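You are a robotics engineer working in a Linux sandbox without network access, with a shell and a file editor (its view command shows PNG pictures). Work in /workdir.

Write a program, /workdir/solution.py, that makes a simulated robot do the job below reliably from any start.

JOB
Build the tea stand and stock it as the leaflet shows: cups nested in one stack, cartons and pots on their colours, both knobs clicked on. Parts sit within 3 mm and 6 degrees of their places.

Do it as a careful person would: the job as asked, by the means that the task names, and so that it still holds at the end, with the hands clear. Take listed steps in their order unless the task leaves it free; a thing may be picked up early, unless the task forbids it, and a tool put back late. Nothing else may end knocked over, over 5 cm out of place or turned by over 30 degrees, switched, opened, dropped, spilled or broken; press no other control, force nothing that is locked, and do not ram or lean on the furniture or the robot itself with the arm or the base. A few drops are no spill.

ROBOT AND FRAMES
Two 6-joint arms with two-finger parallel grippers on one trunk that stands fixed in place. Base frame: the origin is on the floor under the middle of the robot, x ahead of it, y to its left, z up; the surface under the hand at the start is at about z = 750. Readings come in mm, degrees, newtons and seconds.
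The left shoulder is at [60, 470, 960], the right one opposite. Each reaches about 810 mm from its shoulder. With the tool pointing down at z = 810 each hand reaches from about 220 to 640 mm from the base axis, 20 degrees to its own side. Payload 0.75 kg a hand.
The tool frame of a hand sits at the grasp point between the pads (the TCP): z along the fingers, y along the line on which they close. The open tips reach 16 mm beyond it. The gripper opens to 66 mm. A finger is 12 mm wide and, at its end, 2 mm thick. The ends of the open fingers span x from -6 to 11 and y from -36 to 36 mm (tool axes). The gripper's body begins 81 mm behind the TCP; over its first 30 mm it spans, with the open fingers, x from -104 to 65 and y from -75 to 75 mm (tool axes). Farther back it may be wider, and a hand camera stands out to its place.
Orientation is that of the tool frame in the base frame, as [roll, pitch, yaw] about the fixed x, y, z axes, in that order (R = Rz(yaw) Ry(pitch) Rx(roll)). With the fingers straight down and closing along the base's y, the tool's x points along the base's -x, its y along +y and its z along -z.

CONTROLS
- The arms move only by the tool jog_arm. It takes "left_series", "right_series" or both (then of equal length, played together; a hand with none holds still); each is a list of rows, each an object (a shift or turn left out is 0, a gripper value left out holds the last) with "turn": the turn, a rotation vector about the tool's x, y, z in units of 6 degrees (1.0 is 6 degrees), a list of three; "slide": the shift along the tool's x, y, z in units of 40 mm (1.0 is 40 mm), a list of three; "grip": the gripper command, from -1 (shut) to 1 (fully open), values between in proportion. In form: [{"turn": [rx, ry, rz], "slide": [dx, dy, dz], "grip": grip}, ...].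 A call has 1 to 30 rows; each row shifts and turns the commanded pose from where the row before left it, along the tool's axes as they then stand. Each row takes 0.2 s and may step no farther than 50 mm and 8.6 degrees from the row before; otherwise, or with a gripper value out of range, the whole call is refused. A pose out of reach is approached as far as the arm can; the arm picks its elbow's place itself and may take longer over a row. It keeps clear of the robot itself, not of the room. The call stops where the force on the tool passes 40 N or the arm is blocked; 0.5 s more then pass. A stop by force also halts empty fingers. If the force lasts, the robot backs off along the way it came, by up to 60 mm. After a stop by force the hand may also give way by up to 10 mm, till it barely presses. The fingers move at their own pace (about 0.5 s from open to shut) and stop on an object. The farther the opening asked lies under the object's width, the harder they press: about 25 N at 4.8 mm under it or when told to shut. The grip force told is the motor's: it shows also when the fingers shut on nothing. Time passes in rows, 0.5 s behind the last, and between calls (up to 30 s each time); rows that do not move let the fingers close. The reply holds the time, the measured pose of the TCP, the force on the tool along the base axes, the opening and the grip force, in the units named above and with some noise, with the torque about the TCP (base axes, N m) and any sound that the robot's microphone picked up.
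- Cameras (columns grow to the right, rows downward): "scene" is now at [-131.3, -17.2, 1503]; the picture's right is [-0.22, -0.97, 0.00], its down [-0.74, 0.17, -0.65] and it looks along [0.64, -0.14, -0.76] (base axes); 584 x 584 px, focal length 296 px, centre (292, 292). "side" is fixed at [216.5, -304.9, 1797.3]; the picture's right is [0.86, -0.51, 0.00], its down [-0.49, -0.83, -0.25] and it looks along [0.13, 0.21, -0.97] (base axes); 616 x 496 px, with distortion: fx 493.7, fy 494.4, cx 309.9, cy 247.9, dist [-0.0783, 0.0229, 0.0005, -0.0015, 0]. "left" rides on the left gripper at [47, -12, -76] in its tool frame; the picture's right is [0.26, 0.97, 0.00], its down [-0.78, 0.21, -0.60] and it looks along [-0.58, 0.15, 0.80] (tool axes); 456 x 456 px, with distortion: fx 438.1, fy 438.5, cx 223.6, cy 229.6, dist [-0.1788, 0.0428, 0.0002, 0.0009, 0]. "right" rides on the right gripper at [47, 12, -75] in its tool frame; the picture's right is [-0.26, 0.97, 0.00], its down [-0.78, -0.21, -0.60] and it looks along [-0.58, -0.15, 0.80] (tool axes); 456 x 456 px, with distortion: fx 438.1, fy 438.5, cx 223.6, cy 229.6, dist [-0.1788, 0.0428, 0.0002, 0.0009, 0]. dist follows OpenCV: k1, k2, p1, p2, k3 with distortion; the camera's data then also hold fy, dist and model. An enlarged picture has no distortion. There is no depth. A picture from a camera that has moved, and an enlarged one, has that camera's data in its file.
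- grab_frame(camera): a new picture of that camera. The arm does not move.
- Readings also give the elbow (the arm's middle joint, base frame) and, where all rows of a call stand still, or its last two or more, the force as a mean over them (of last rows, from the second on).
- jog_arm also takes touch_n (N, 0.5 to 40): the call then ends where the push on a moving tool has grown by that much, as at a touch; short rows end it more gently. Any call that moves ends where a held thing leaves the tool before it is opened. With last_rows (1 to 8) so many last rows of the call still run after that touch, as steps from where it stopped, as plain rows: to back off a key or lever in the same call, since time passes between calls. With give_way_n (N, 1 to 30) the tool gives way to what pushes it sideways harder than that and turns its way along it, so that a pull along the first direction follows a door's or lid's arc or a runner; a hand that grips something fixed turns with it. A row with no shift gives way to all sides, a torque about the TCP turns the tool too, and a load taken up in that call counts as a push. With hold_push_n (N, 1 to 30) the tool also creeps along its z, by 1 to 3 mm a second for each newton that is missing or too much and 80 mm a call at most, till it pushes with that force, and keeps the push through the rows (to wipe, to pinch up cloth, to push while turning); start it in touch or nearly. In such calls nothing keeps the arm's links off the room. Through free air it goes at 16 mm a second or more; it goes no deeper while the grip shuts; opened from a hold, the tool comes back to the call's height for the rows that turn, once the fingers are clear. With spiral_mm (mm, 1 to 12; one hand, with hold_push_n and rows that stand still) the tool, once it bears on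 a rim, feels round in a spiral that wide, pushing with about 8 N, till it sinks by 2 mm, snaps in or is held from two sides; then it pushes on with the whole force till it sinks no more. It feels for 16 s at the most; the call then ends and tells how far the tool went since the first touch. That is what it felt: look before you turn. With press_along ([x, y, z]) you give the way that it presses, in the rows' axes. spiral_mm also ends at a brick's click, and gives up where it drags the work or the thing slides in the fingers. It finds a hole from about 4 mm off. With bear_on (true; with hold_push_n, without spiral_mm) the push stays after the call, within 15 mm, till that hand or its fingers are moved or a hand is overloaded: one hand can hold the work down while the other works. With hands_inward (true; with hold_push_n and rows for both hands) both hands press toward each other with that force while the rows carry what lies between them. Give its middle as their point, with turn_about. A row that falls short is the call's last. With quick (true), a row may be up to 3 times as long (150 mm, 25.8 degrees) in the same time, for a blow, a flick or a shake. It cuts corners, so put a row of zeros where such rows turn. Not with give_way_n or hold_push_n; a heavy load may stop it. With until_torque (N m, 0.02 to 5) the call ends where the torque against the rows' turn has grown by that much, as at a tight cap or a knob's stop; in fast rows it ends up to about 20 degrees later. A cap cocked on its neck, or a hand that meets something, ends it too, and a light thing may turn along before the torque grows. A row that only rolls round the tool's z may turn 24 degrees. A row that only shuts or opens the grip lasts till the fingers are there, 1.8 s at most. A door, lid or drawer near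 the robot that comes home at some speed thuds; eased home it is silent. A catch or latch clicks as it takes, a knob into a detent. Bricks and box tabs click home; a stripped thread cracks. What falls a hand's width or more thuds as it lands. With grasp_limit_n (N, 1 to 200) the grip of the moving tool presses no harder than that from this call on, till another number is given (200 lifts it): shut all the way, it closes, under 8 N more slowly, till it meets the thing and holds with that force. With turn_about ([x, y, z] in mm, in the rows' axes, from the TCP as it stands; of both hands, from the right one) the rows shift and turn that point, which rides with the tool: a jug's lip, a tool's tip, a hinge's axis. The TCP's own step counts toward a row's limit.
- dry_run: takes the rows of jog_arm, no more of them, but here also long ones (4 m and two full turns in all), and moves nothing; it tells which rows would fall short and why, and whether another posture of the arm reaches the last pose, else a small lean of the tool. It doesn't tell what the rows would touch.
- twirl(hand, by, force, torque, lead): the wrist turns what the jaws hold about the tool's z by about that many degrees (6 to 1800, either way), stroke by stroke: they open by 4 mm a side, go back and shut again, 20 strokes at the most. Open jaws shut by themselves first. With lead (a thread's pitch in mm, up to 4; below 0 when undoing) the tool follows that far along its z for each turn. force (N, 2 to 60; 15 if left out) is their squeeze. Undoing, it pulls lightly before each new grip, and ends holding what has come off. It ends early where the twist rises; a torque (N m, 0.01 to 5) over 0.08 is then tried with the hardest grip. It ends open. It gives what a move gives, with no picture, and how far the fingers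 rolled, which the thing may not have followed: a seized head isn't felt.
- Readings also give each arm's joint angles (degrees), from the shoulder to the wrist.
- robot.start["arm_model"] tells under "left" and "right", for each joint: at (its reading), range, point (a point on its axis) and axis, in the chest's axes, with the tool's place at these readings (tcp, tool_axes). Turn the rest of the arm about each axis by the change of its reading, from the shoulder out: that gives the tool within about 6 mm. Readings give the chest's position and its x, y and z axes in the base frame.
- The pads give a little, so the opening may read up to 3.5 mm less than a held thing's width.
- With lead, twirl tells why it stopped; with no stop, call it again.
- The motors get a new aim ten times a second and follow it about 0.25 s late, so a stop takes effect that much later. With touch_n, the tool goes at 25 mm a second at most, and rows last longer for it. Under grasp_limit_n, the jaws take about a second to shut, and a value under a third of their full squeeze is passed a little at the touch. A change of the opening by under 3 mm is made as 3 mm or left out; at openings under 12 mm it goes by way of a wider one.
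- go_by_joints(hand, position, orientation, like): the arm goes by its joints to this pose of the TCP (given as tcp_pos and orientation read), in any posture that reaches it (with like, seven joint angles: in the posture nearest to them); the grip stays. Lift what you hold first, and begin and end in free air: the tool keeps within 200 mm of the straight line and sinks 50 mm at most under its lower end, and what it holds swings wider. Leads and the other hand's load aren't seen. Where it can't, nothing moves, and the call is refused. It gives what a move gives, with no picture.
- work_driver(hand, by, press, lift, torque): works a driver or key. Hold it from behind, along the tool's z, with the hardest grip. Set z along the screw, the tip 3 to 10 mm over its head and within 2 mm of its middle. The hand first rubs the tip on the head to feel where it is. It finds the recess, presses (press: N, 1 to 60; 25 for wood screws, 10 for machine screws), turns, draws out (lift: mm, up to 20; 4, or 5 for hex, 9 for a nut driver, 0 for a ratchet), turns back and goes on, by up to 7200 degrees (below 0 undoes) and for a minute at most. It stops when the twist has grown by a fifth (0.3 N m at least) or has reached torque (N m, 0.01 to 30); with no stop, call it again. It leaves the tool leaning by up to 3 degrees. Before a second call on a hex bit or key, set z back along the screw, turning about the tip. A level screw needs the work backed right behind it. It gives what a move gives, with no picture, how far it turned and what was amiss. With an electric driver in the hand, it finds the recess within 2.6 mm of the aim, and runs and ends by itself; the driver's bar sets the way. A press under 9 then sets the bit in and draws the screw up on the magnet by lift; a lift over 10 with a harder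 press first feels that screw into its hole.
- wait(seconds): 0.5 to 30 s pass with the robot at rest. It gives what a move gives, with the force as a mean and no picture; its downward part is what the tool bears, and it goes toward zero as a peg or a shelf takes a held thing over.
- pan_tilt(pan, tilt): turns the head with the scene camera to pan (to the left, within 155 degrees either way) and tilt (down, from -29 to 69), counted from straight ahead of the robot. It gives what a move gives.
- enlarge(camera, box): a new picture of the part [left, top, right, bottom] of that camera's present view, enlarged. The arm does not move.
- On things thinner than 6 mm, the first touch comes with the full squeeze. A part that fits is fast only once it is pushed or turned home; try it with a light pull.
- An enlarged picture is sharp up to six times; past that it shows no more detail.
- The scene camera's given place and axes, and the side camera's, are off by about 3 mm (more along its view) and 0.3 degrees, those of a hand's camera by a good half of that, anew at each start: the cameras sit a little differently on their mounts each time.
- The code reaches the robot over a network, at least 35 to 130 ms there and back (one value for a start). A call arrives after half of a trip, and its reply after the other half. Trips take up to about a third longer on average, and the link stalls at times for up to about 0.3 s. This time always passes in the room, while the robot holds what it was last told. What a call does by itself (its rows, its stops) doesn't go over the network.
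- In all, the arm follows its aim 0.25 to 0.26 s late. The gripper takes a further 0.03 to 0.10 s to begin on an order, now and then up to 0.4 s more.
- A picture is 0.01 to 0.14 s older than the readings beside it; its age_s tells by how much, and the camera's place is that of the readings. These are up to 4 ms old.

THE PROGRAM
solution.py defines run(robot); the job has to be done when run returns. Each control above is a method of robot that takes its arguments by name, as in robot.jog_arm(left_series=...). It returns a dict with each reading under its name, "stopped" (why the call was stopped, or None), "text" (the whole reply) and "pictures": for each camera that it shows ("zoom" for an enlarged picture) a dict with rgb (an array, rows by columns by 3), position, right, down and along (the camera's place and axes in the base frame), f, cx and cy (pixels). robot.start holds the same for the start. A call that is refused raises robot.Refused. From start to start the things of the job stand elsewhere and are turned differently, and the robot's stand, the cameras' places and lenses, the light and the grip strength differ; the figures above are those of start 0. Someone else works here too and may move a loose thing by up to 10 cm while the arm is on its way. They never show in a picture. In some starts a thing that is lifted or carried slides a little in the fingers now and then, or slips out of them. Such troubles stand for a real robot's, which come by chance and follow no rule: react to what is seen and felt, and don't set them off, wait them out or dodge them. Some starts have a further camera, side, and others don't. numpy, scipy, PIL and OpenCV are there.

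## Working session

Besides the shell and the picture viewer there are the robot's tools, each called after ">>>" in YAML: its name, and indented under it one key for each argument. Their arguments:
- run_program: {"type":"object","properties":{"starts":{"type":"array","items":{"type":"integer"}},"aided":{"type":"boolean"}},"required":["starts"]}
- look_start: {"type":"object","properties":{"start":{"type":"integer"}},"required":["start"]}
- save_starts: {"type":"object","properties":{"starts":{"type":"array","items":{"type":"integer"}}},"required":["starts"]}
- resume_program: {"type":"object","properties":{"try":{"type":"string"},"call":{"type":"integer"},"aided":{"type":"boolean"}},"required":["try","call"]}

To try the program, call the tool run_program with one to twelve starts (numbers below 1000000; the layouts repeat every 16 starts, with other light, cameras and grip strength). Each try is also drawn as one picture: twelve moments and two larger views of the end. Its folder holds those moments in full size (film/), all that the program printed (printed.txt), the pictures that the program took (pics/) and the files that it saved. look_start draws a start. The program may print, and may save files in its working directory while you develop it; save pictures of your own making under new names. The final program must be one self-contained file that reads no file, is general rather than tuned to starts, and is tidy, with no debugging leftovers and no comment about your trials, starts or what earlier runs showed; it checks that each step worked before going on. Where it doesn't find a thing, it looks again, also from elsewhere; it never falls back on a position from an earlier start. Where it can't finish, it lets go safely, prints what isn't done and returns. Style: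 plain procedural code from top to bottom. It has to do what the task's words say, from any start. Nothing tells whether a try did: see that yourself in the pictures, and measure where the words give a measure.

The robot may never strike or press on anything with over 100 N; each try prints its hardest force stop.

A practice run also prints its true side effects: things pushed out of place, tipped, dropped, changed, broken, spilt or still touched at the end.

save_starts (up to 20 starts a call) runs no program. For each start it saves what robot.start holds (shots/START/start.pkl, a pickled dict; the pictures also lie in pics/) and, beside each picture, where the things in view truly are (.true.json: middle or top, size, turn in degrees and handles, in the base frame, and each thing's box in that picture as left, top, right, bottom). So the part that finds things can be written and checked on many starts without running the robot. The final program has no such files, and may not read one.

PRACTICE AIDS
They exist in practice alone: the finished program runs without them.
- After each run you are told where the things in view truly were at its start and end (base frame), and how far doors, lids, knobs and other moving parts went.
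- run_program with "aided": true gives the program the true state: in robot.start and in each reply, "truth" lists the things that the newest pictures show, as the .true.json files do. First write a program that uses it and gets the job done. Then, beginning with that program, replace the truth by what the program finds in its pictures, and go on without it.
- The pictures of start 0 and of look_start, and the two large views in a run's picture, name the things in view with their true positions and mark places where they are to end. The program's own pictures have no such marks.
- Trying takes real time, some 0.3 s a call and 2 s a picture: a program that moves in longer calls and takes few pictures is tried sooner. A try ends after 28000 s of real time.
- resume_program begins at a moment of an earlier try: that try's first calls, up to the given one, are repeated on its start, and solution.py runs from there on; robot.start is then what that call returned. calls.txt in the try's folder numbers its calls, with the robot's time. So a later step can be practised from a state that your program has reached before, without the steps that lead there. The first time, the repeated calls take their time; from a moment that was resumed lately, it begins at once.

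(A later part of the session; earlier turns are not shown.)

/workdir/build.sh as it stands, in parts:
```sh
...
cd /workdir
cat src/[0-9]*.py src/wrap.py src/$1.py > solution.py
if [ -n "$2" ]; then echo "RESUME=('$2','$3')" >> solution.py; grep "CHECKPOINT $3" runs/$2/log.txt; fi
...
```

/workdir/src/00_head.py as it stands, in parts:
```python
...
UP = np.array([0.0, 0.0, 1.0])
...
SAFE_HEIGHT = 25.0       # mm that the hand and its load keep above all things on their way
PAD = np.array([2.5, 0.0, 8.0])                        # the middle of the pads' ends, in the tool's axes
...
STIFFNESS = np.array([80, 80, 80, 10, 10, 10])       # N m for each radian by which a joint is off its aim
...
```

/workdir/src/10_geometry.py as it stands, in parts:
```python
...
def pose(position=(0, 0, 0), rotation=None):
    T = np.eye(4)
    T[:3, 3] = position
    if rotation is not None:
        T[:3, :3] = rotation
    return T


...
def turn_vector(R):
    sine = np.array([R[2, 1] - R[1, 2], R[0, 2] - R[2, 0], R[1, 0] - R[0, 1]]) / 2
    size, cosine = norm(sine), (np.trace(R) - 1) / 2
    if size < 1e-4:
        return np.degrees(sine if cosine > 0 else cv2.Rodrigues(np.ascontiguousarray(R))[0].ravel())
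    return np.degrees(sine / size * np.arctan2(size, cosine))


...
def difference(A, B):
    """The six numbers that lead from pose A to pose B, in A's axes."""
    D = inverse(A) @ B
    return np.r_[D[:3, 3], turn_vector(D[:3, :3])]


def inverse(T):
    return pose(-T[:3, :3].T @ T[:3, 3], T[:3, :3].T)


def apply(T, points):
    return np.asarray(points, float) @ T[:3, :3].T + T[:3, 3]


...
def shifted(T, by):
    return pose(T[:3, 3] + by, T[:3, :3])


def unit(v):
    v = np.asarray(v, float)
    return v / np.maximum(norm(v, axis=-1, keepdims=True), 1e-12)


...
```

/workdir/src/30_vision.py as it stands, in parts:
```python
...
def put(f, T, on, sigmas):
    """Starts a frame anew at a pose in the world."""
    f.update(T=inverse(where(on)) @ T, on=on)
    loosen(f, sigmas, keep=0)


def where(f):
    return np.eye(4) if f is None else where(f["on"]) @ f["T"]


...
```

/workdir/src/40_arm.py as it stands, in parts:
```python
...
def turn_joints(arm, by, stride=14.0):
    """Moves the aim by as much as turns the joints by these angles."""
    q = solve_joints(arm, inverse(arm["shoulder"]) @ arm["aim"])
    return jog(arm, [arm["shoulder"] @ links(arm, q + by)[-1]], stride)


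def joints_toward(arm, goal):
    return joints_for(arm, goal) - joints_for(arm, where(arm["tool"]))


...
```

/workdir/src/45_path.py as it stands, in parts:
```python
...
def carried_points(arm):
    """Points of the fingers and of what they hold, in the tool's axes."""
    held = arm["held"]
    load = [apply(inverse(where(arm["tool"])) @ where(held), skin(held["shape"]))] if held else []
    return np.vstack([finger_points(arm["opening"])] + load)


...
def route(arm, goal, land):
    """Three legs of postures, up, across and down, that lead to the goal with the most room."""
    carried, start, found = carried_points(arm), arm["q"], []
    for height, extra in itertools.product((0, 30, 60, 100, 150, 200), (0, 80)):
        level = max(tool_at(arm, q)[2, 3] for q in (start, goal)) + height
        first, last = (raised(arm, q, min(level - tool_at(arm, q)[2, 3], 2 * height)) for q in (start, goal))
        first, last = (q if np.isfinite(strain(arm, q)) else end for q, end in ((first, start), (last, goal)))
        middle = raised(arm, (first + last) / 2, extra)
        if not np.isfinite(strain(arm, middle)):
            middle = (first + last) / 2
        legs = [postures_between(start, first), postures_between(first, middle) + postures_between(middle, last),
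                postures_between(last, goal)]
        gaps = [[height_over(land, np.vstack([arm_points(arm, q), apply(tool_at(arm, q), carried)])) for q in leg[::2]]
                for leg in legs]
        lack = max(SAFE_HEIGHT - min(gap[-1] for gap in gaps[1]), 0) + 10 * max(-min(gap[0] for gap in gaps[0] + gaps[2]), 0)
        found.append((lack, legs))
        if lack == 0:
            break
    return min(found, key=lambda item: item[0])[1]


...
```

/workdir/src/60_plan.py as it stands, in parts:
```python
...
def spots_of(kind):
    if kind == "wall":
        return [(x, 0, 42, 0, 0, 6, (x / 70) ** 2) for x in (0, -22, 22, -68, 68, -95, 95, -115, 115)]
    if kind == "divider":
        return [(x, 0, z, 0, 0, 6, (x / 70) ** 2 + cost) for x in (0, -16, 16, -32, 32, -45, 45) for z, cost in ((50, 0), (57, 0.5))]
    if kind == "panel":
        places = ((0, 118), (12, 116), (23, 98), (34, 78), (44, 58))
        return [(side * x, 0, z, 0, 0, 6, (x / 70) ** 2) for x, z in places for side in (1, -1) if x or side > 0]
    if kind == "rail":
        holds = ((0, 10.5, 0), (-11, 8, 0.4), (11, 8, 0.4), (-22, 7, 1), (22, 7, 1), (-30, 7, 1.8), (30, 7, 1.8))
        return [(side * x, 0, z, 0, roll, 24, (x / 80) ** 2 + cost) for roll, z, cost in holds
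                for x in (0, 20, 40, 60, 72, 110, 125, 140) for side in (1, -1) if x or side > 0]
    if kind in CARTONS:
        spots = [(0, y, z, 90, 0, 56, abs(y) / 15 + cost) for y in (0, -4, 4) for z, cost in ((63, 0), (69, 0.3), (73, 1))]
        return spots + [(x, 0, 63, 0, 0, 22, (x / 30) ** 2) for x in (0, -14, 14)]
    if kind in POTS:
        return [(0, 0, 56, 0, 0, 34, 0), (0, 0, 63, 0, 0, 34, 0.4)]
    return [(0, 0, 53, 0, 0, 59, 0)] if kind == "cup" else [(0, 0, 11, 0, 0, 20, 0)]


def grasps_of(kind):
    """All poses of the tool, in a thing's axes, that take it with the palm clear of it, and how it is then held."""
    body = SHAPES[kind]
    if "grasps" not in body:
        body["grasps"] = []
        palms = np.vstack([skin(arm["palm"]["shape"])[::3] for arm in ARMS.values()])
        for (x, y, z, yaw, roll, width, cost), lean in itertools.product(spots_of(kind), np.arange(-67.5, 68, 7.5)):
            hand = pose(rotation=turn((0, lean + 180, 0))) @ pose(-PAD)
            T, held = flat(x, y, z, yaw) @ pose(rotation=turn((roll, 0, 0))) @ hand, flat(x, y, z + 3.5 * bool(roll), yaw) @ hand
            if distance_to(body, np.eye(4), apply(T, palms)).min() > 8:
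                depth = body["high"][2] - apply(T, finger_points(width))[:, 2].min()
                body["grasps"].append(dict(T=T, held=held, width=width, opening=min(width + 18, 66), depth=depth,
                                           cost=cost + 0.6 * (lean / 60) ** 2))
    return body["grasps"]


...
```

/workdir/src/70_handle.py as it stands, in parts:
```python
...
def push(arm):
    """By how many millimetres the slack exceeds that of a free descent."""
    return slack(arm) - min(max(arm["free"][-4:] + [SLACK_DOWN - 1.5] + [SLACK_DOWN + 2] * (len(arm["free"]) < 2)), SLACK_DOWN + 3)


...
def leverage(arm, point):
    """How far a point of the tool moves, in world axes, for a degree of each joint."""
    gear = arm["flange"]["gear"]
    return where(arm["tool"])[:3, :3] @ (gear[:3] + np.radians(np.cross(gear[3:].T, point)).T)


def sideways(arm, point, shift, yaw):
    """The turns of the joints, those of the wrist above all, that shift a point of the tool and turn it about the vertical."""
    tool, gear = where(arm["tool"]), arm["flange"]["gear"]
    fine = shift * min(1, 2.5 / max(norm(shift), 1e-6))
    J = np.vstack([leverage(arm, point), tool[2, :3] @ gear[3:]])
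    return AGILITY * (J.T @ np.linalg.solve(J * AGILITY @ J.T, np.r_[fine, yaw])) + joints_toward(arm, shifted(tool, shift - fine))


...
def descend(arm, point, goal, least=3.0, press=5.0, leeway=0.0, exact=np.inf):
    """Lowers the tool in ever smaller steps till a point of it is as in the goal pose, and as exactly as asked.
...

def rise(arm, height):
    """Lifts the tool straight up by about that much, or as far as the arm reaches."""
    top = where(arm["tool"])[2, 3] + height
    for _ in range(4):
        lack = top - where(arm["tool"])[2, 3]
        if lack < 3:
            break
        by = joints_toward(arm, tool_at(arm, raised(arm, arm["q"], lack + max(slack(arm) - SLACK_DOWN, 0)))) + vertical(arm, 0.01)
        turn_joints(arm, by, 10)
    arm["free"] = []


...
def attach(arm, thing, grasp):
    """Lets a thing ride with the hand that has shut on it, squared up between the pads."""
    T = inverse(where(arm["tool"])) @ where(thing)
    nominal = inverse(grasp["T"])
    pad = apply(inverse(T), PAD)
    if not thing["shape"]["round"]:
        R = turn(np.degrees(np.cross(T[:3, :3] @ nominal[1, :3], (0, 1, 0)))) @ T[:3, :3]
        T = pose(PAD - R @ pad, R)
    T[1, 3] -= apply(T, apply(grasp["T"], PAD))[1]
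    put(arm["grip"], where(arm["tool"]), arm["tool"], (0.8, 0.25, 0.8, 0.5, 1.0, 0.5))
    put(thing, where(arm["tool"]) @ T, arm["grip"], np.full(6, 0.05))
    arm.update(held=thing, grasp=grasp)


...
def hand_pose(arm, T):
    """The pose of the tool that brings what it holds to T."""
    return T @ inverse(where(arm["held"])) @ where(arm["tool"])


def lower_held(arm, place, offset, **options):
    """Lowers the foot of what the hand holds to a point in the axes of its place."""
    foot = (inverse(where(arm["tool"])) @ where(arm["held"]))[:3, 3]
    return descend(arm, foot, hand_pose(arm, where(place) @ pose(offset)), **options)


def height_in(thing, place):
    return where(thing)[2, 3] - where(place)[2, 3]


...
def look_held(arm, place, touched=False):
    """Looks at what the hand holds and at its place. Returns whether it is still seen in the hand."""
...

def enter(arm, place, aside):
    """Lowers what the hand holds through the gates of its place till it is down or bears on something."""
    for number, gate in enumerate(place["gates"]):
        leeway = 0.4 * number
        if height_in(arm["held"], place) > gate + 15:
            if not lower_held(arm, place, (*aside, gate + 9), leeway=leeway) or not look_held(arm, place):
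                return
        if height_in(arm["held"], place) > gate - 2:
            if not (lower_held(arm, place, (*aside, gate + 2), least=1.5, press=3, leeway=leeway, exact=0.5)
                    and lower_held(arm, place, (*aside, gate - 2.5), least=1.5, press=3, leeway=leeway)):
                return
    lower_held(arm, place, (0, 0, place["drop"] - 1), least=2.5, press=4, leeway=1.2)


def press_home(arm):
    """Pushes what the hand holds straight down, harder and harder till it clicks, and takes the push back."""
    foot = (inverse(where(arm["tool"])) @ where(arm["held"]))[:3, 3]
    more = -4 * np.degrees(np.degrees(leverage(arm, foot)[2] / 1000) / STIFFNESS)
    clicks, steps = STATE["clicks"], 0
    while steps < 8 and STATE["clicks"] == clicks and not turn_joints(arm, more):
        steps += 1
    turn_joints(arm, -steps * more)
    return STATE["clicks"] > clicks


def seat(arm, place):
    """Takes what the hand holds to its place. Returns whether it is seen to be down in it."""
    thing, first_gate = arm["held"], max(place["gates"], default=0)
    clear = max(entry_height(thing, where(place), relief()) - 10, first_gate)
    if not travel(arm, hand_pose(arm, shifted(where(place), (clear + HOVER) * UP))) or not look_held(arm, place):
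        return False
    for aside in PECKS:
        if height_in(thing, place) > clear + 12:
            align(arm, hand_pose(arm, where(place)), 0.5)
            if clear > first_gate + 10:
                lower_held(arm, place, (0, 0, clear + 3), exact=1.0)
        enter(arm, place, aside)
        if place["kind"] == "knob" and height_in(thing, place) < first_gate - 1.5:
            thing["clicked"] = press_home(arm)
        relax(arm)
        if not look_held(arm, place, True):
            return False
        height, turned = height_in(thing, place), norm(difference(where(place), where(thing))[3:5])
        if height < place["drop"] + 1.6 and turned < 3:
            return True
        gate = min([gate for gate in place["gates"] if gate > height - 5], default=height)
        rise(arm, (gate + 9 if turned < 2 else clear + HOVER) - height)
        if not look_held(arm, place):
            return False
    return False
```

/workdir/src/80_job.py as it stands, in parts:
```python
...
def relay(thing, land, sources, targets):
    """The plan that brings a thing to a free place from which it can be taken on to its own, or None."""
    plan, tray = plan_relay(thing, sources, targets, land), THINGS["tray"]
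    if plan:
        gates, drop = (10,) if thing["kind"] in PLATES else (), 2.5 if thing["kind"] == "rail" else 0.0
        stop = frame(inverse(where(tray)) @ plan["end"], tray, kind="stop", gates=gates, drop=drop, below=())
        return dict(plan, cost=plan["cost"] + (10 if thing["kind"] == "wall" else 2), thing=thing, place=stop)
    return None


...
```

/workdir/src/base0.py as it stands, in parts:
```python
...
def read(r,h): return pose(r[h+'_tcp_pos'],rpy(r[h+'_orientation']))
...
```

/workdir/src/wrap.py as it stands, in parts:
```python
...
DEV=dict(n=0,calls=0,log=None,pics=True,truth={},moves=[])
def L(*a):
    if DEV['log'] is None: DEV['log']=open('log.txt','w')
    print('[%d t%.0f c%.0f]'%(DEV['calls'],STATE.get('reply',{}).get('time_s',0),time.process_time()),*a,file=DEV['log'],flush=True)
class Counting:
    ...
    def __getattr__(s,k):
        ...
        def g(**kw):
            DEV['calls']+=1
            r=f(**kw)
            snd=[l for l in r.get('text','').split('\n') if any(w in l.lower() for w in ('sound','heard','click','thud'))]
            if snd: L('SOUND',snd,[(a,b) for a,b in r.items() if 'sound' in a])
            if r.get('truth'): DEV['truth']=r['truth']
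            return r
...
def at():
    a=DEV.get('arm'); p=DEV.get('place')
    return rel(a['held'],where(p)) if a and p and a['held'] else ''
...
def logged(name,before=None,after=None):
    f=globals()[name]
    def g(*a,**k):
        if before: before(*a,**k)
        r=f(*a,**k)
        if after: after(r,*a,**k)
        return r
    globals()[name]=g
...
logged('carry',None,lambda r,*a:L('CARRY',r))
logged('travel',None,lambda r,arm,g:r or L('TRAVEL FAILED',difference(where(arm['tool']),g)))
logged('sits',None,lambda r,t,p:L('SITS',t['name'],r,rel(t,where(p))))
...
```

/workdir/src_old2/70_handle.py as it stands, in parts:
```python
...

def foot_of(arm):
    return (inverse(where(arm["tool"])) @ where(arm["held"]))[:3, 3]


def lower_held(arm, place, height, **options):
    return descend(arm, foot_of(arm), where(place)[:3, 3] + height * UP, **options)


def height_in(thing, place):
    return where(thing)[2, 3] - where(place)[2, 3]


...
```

```bash
cd /workdir; export OMP_NUM_THREADS=1 OPENBLAS_NUM_THREADS=1
python - <<'E'
def sub(f,a,b,n=1):
    s=open(f).read(); assert a in s,(f,a); open(f,'w').write(s.replace(a,b,n))
f='src/60_plan.py'
sub(f,"""(x / 80) ** 2 + cost) for roll, z, cost in holds
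                for x in (0, 20, 40, 60, 72, 110, 125, 140)""","""(x / 45) ** 2 + cost) for roll, z, cost in holds
                for x in (0, 20, 40, 55, 70, 110, 125, 140)""")
sub(f,"opening=min(width + 18, 66)","opening=min(width + (13 if roll else 18), 66)")
f='src/45_path.py'
sub(f,"""    carried, start, found = carried_points(arm), arm["q"], []
""","""    carried, start, found = carried_points(arm), arm["q"], []
    wanted = SAFE_HEIGHT + (10 + 0.3 * abs(apply(arm["grasp"]["T"], PAD)[0]) if arm["held"] else 0)
""")
sub(f,"lack = max(SAFE_HEIGHT - min","lack = max(wanted - min")
f='src/70_handle.py'
sub(f,'nominal = inverse(grasp["T"])','nominal = inverse(grasp["held"])')
sub(f,"""    T[1, 3] -= apply(T, apply(grasp["T"], PAD))[1]
    put(arm["grip"], where(arm["tool"]), arm["tool"], (0.8, 0.25, 0.8, 0.5, 1.0, 0.5))
""","""    T[1, 3] -= apply(T, apply(grasp["T"], PAD))[1]
    roll = abs(difference(grasp["T"], grasp["held"])[3:])
    put(arm["grip"], where(arm["tool"]), arm["tool"], np.r_[0.8, 0.25, 0.8, (0.5, 1.0, 0.5) + 0.3 * roll])
""")
s=open(f).read()
i=s.index('def rise(')
s=s[:i]+'''def rub(arm, point, goal):
    """Slides a point of the tool that bears lightly on a rim to and fro across its goal. Returns whether it sinks in."""
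    top = apply(where(arm["tool"]), point)[2]
    for _ in range(8):
        tool = where(arm["tool"])
        toward = unit((apply(goal, point) - apply(tool, point)) * (1, 1, 0))
        yaw = turn_vector(goal[:3, :3] @ tool[:3, :3].T)[2]
        ease = joints_toward(arm, shifted(tool, 0.7 * (push(arm) - 2.5) * UP))
        if turn_joints(arm, sideways(arm, point, 1.1 * toward, 0.5 * yaw) + ease):
            break
        if apply(where(arm["tool"]), point)[2] < top - 2:
            return True
    return False


'''+s[i:]
i=s.index('def lower_held('); j=s.index('def height_in(')
s=s[:i]+'''def foot_of(arm):
    """The foot of what the hand holds, in the tool's axes."""
    return (inverse(where(arm["tool"])) @ where(arm["held"]))[:3, 3]


def lower_held(arm, place, offset, **options):
    """Lowers the foot of what the hand holds to a point in the axes of its place."""
    return descend(arm, foot_of(arm), hand_pose(arm, where(place) @ pose(offset)), **options)


'''+s[j:]
i=s.index('def enter('); j=s.index('def press_home(')
s=s[:i]+'''def enter(arm, place, aside):
    """Lowers what the hand holds through the gates of its place till it is down or bears on something."""
    thing = arm["held"]
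    for number, gate in enumerate(place["gates"]):
        leeway = 0.4 * number
        if height_in(thing, place) > gate + 15:
            if not lower_held(arm, place, (*aside, gate + 9), leeway=leeway) or not look_held(arm, place):
                return
        if height_in(thing, place) > gate - 2:
            lower_held(arm, place, (*aside, gate + 2.5), least=1.5, press=3, leeway=leeway, exact=0.6)
            if not (lower_held(arm, place, (*aside, gate - 2.5), least=1.5, press=2.5, leeway=leeway)
                    or height_in(thing, place) < gate + 2 and rub(arm, foot_of(arm), hand_pose(arm, where(place) @ pose((*aside, 0))))):
                return
    lower_held(arm, place, (0, 0, -1), least=2.5, press=3.5, leeway=1.2)


'''+s[j:]
s=s.replace('''    foot = (inverse(where(arm["tool"])) @ where(arm["held"]))[:3, 3]
    more = -4 * np.degrees(np.degrees(leverage(arm, foot)[2] / 1000) / STIFFNESS)''','''    more = -4 * np.degrees(np.degrees(leverage(arm, foot_of(arm))[2] / 1000) / STIFFNESS)''')
s=s.replace('''        if height < place["drop"] + 1.6 and turned < 3:
            return True
''','''        if height < place["drop"] + 1.6 and turned < 3 + place["drop"] / 2:
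            return True
        if 1.6 < height < first_gate - 1.5 and place["kind"] == "wall" and rub(arm, foot_of(arm), hand_pose(arm, where(place))):
            continue
''')
open(f,'w').write(s)
f='src/80_job.py'
sub(f,'2.5 if thing["kind"] == "rail" else 0.0','10.0 if thing["kind"] == "rail" else 0.0')
f='src/wrap.py'
sub(f,"logged('travel'","logged('rub',None,lambda r,*a:L('  RUB',r,at()))\nlogged('seek_in_grip',None,lambda r,*a:L('  SEEK',at()))\nlogged('travel'")
sub(f,"""            if r.get('truth')""","""            if k=='enlarge' and DEV['calls']<12: L('KEYS',list(r))
            if r.get('truth')""")
E
python tmp/t_plan.py 1 4 12 13 15 | cut -c1-80; ./build.sh e8; cat > tmp/sum.sh <<'E'
#!/bin/bash
# usage: sum.sh runprefix pattern
for d in /workdir/runs/$1*; do echo "== $(basename $d)"; grep -E "${2:-PLAN|PARK|SITS|ENTER|ERR|SEARCH|SOUND|TRAVEL|SLIDE|RUB|SEEK|PRESS}" $d/log.txt | sed -e 's/ t[0-9]* c[0-9]*\]/]/' -e 's/  */ /g' -e 's/\[ /[/g' | cut -c1-${3:-130} | awk '/ENTER|RUB/{n++; if(n>6){k++; next}} !/ENTER|RUB/{if(k)print "  ..."k" more"; n=0;k=0} {print}'; done
E
chmod +x tmp/sum.sh
```

```text
1 9 park:Rr18.1@-110,7/31[450 120] wall:r7.1@-68,42/45 wall:r0.5@0,42/30 divi:Rr
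4 11 park:Rl12.9@70,7/37[-450  120] wall:l2.8@-95,42/30 wall:l0.3@-22,42/23 divi
12 10 park:Rr10.7@-55,7/31[495  80] wall:r1.6@-68,42/30 wall:r0.3@0,42/15 divi:r
13 9 park:Rr11.0@-70,7/31[495 120] wall:r2.3@-68,42/30 wall:r0.3@0,42/23 divi:r4
15 16 park:Rl10.8@55,7/37[-495   80] wall:l1.8@-68,42/38 wall:l0.2@0,42/23 divi:
```

>>> run_program:
  starts: [0,6,13,14]

```text
start 0: the program ran to its end; ended at 746 s after 765 calls; force stops 0; side effects: caddy cup4 is still touched; picture: runs/032_start0/film.png
truly, at the start (base frame, mm): stand base middle [467.0, -141.0, 768.0], turned -91.0 degrees; long wall middle [374.0, -139.0, 783.0], turned -91.0 degrees; long wall middle [321.0, -139.0, 783.0], turned -91.0 degrees; short divider middle [515.0, -347.0, 788.0], turned -91.0 degrees; short divider middle [514.0, -387.0, 788.0], turned -91.0 degrees; tall end panel middle [514.0, -427.0, 833.0], turned -91.0 degrees; tall end panel middle [513.0, -467.0, 833.0], turned -91.0 degrees; top rail middle [570.0, -142.0, 776.0], turned -91.0 degrees; small tea cup middle [321.0, 199.0, 786.0], turned -145.0 degrees; small tea cup middle [441.0, 175.0, 786.0], turned -91.0 degrees; small tea cup middle [548.0, 196.0, 786.0], turned 22.0 degrees; small tea cup middle [355.0, 57.0, 786.0], turned 1.0 degrees; small tea cup middle [429.0, 82.0, 786.0], turned -91.0 degrees; tea carton middle [392.0, -405.0, 794.0], turned -91.0 degrees; tea carton middle [391.0, -465.0, 794.0], turned -91.0 degrees; tea carton middle [410.0, -345.0, 794.0], turned 149.0 degrees
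truly, at the end (base frame, mm): stand base middle [467.0, -140.0, 768.0], turned -91.0 degrees; long wall middle [425.0, -140.0, 801.0], turned -91.0 degrees; long wall middle [510.0, -141.0, 801.0], turned -91.0 degrees; short divider middle [468.0, -95.0, 814.0], turned 89.0 degrees; short divider middle [467.0, -185.0, 814.0], turned -91.0 degrees; tall end panel middle [514.0, -426.0, 833.0], turned -91.0 degrees; tall end panel middle [513.0, -466.0, 833.0], turned -91.0 degrees; top rail middle [417.0, -634.0, 755.0], turned 149.0 degrees; small tea cup middle [321.0, 200.0, 786.0], turned -145.0 degrees; small tea cup middle [441.0, 175.0, 786.0], turned -91.0 degrees; small tea cup middle [548.0, 196.0, 786.0], turned 22.0 degrees; small tea cup middle [474.0, -48.0, 844.0], turned 0.0 degrees; small tea cup middle [429.0, 82.0, 786.0], turned -91.0 degrees; tea carton middle [468.0, -113.0, 812.0], turned 89.0 degrees; tea carton middle [468.0, -140.0, 812.0], turned -91.0 degrees; tea carton middle [466.0, -167.0, 812.0], turned -91.0 degrees
ERR still held

start 6: the program ran to its end; ended at 997 s after 937 calls; force stops 0; side effects: none; picture: runs/032_start6/film.png
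truly, at the start (base frame, mm): stand base middle [479.0, -45.0, 768.0], turned -91.0 degrees; long wall middle [386.0, -44.0, 783.0], turned -91.0 degrees; long wall middle [333.0, -44.0, 783.0], turned -91.0 degrees; short divider middle [528.0, -251.0, 788.0], turned -91.0 degrees; short divider middle [528.0, -291.0, 788.0], turned -91.0 degrees; tall end panel middle [528.0, -331.0, 833.0], turned -91.0 degrees; tall end panel middle [527.0, -371.0, 833.0], turned -91.0 degrees; top rail middle [582.0, -46.0, 776.0], turned -91.0 degrees; small tea cup middle [352.0, 271.0, 786.0], turned -91.0 degrees; small tea cup middle [452.0, 270.0, 786.0], turned -91.0 degrees; small tea cup middle [552.0, 269.0, 786.0], turned -91.0 degrees; small tea cup middle [346.0, 178.0, 786.0], turned -91.0 degrees; small tea cup middle [441.0, 177.0, 786.0], turned -91.0 degrees; tea carton middle [304.0, -60.0, 794.0], turned 178.0 degrees; tea carton middle [405.0, -370.0, 794.0], turned -91.0 degrees; tea carton middle [423.0, -247.0, 794.0], turned 83.0 degrees
truly, at the end (base frame, mm): stand base middle [478.0, -48.0, 768.0], turned -90.0 degrees; long wall middle [520.0, -48.0, 801.0], turned -90.0 degrees; long wall middle [436.0, -48.0, 801.0], turned -90.0 degrees; short divider middle [478.0, -3.0, 814.0], turned -90.0 degrees; short divider middle [478.0, -93.0, 814.0], turned -90.0 degrees; tall end panel middle [527.0, -331.0, 833.0], turned -91.0 degrees; tall end panel middle [527.0, -371.0, 833.0], turned -91.0 degrees; top rail middle [431.0, -493.0, 755.0], turned -1.0 degrees; small tea cup middle [352.0, 271.0, 786.0], turned -91.0 degrees; small tea cup middle [452.0, 270.0, 786.0], turned -91.0 degrees; small tea cup middle [552.0, 269.0, 786.0],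 turned -91.0 degrees; small tea cup middle [346.0, 178.0, 786.0], turned -91.0 degrees; small tea cup middle [441.0, 177.0, 786.0], turned -91.0 degrees; tea carton middle [478.0, -20.0, 812.0], turned 90.0 degrees; tea carton middle [478.0, -47.0, 812.0], turned 89.0 degrees; tea carton middle [477.0, -76.0, 812.0], turned 89.0 degrees
8 black False

start 13: the program ran to its end; ended at 860 s after 862 calls; force stops 0; side effects: caddy cup3 is still touched; picture: runs/032_start13/film.png
truly, at the start (base frame, mm): stand base middle [534.0, -32.0, 768.0], turned -90.0 degrees; long wall middle [441.0, -32.0, 783.0], turned -90.0 degrees; long wall middle [388.0, -32.0, 783.0], turned -90.0 degrees; short divider middle [585.0, -237.0, 788.0], turned -90.0 degrees; short divider middle [585.0, -277.0, 788.0], turned -90.0 degrees; tall end panel middle [585.0, -317.0, 833.0], turned -90.0 degrees; tall end panel middle [585.0, -357.0, 833.0], turned -90.0 degrees; top rail middle [637.0, -32.0, 776.0], turned -90.0 degrees; small tea cup middle [376.0, 274.0, 786.0], turned -123.0 degrees; small tea cup middle [503.0, 283.0, 786.0], turned -90.0 degrees; small tea cup middle [603.0, 283.0, 786.0], turned -90.0 degrees; small tea cup middle [398.0, 190.0, 786.0], turned -90.0 degrees; small tea cup middle [493.0, 190.0, 786.0], turned -90.0 degrees; tea carton middle [502.0, -302.0, 794.0], turned -180.0 degrees; tea carton middle [463.0, -357.0, 794.0], turned -90.0 degrees; tea carton middle [429.0, -249.0, 794.0], turned -167.0 degrees
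truly, at the end (base frame, mm): stand base middle [531.0, -34.0, 768.0], turned -91.0 degrees; long wall middle [490.0, -33.0, 801.0], turned -91.0 degrees; long wall middle [573.0, -34.0, 801.0], turned -91.0 degrees; short divider middle [533.0, 12.0, 814.0], turned -91.0 degrees; short divider middle [531.0, -79.0, 814.0], turned -91.0 degrees; tall end panel middle [585.0, -317.0, 833.0], turned -90.0 degrees; tall end panel middle [585.0, -357.0, 833.0], turned -90.0 degrees; top rail middle [618.0, -541.0, 755.0], turned -150.0 degrees; small tea cup middle [376.0, 274.0, 786.0], turned -123.0 degrees; small tea cup middle [503.0, 283.0, 786.0], turned -90.0 degrees; small tea cup middle [536.0, 53.0, 844.0], turned -122.0 degrees; small tea cup middle [398.0, 190.0, 786.0], turned -90.0 degrees; small tea cup middle [493.0, 190.0, 786.0], turned -90.0 degrees; tea carton middle [533.0, -6.0, 812.0], turned 89.0 degrees; tea carton middle [531.0, -33.0, 812.0], turned -91.0 degrees; tea carton middle [530.0, -60.0, 812.0], turned 89.0 degrees
ERR still held

start 14: the program ran to its end; ended at 791 s after 805 calls; force stops 0; side effects: caddy cup3 is still touched; picture: runs/032_start14/film.png
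truly, at the start (base frame, mm): stand base middle [465.0, -92.0, 768.0], turned -91.0 degrees; long wall middle [372.0, -90.0, 783.0], turned -91.0 degrees; long wall middle [319.0, -90.0, 783.0], turned -91.0 degrees; short divider middle [513.0, -297.0, 788.0], turned -91.0 degrees; short divider middle [512.0, -337.0, 788.0], turned -91.0 degrees; tall end panel middle [511.0, -377.0, 833.0], turned -91.0 degrees; tall end panel middle [511.0, -417.0, 833.0], turned -91.0 degrees; top rail middle [568.0, -93.0, 776.0], turned -91.0 degrees; small tea cup middle [338.0, 225.0, 786.0], turned -91.0 degrees; small tea cup middle [438.0, 224.0, 786.0], turned -91.0 degrees; small tea cup middle [538.0, 222.0, 786.0], turned -91.0 degrees; small tea cup middle [332.0, 132.0, 786.0], turned -91.0 degrees; small tea cup middle [427.0, 131.0, 786.0], turned -91.0 degrees; tea carton middle [390.0, -356.0, 794.0], turned -91.0 degrees; tea carton middle [414.0, -423.0, 794.0], turned -168.0 degrees; tea carton middle [391.0, -296.0, 794.0], turned -91.0 degrees
truly, at the end (base frame, mm): stand base middle [465.0, -92.0, 768.0], turned -91.0 degrees; long wall middle [423.0, -92.0, 801.0], turned -91.0 degrees; long wall middle [507.0, -93.0, 801.0], turned -91.0 degrees; short divider middle [465.0, -47.0, 814.0], turned -91.0 degrees; short divider middle [464.0, -137.0, 814.0], turned -91.0 degrees; tall end panel middle [511.0, -377.0, 833.0], turned -91.0 degrees; tall end panel middle [511.0, -417.0, 833.0], turned -91.0 degrees; top rail middle [497.0, -538.0, 755.0], turned -1.0 degrees; small tea cup middle [338.0, 225.0, 786.0], turned -91.0 degrees; small tea cup middle [438.0, 224.0, 786.0], turned -91.0 degrees; small tea cup middle [469.0, -4.0, 847.0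], turned -106.0 degrees; small tea cup middle [332.0, 132.0, 786.0], turned -91.0 degrees; small tea cup middle [427.0, 131.0, 786.0], turned -91.0 degrees; tea carton middle [466.0, -64.0, 812.0], turned -91.0 degrees; tea carton middle [464.0, -92.0, 812.0], turned -91.0 degrees; tea carton middle [464.0, -119.0, 812.0], turned 89.0 degrees
ERR still held
```

```bash
cd /workdir; ls; wc -l src/*.py; cat tmp/sum.sh; cat tmp/fn.sh; cat build.sh; ls runs | tail -8
```

```text
build.sh
dev.py
mont.py
pics
runs
shots
solution.py
src
src_old1
src_old2
start0
tmp
    37 src/00_head.py
   217 src/10_geometry.py
   115 src/20_parts.py
   316 src/30_vision.py
   135 src/40_arm.py
   126 src/45_path.py
   213 src/50_look.py
   146 src/60_plan.py
   299 src/70_handle.py
   156 src/80_job.py
    58 src/base0.py
    40 src/e1.py
    17 src/e10.py
    20 src/e11.py
    39 src/e12.py
    19 src/e13.py
    33 src/e14.py
    14 src/e15.py
    47 src/e2.py
    29 src/e3.py
    15 src/e4.py
    37 src/e5.py
    21 src/e6.py
    31 src/e7.py
    16 src/e8.py
    24 src/e9.py
   105 src/wrap.py
  2325 total
#!/bin/bash
# usage: sum.sh runprefix pattern
for d in /workdir/runs/$1*; do echo "== $(basename $d)"; grep -E "${2:-PLAN|PARK|SITS|ENTER|ERR|SEARCH|SOUND|TRAVEL|SLIDE|RUB|SEEK|PRESS}" $d/log.txt | sed -e 's/ t[0-9]* c[0-9]*\]/]/' -e 's/  */ /g' -e 's/\[ /[/g' | cut -c1-${3:-130} | awk '/ENTER|RUB/{n++; if(n>6){k++; next}} !/ENTER|RUB/{if(k)print "  ..."k" more"; n=0;k=0} {print}'; done
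show () 
{ 
    awk -v a=$2 -v b=$3 '{n=substr($1,2)+0; if(n>=a&&n<=b)print}' runs/$1/log.txt | sed -e 's/ t[0-9]* c[0-9]*\]/]/' -e 's/  */ /g' -e 's/\[ /[/g' -e 's/jog //' | cut -c1-${4:-170}
}
#!/bin/bash
# usage: build.sh experiment [run tag]
cd /workdir
cat src/[0-9]*.py src/wrap.py src/$1.py > solution.py
if [ -n "$2" ]; then echo "RESUME=('$2','$3')" >> solution.py; grep "CHECKPOINT $3" runs/$2/log.txt; fi
python -m pyflakes solution.py 2>/dev/null | head; python -c "import ast;ast.parse(open('solution.py').read())"
031_start14
031_start3
031_start6
031_start9
032_start0
032_start13
032_start14
032_start6
```

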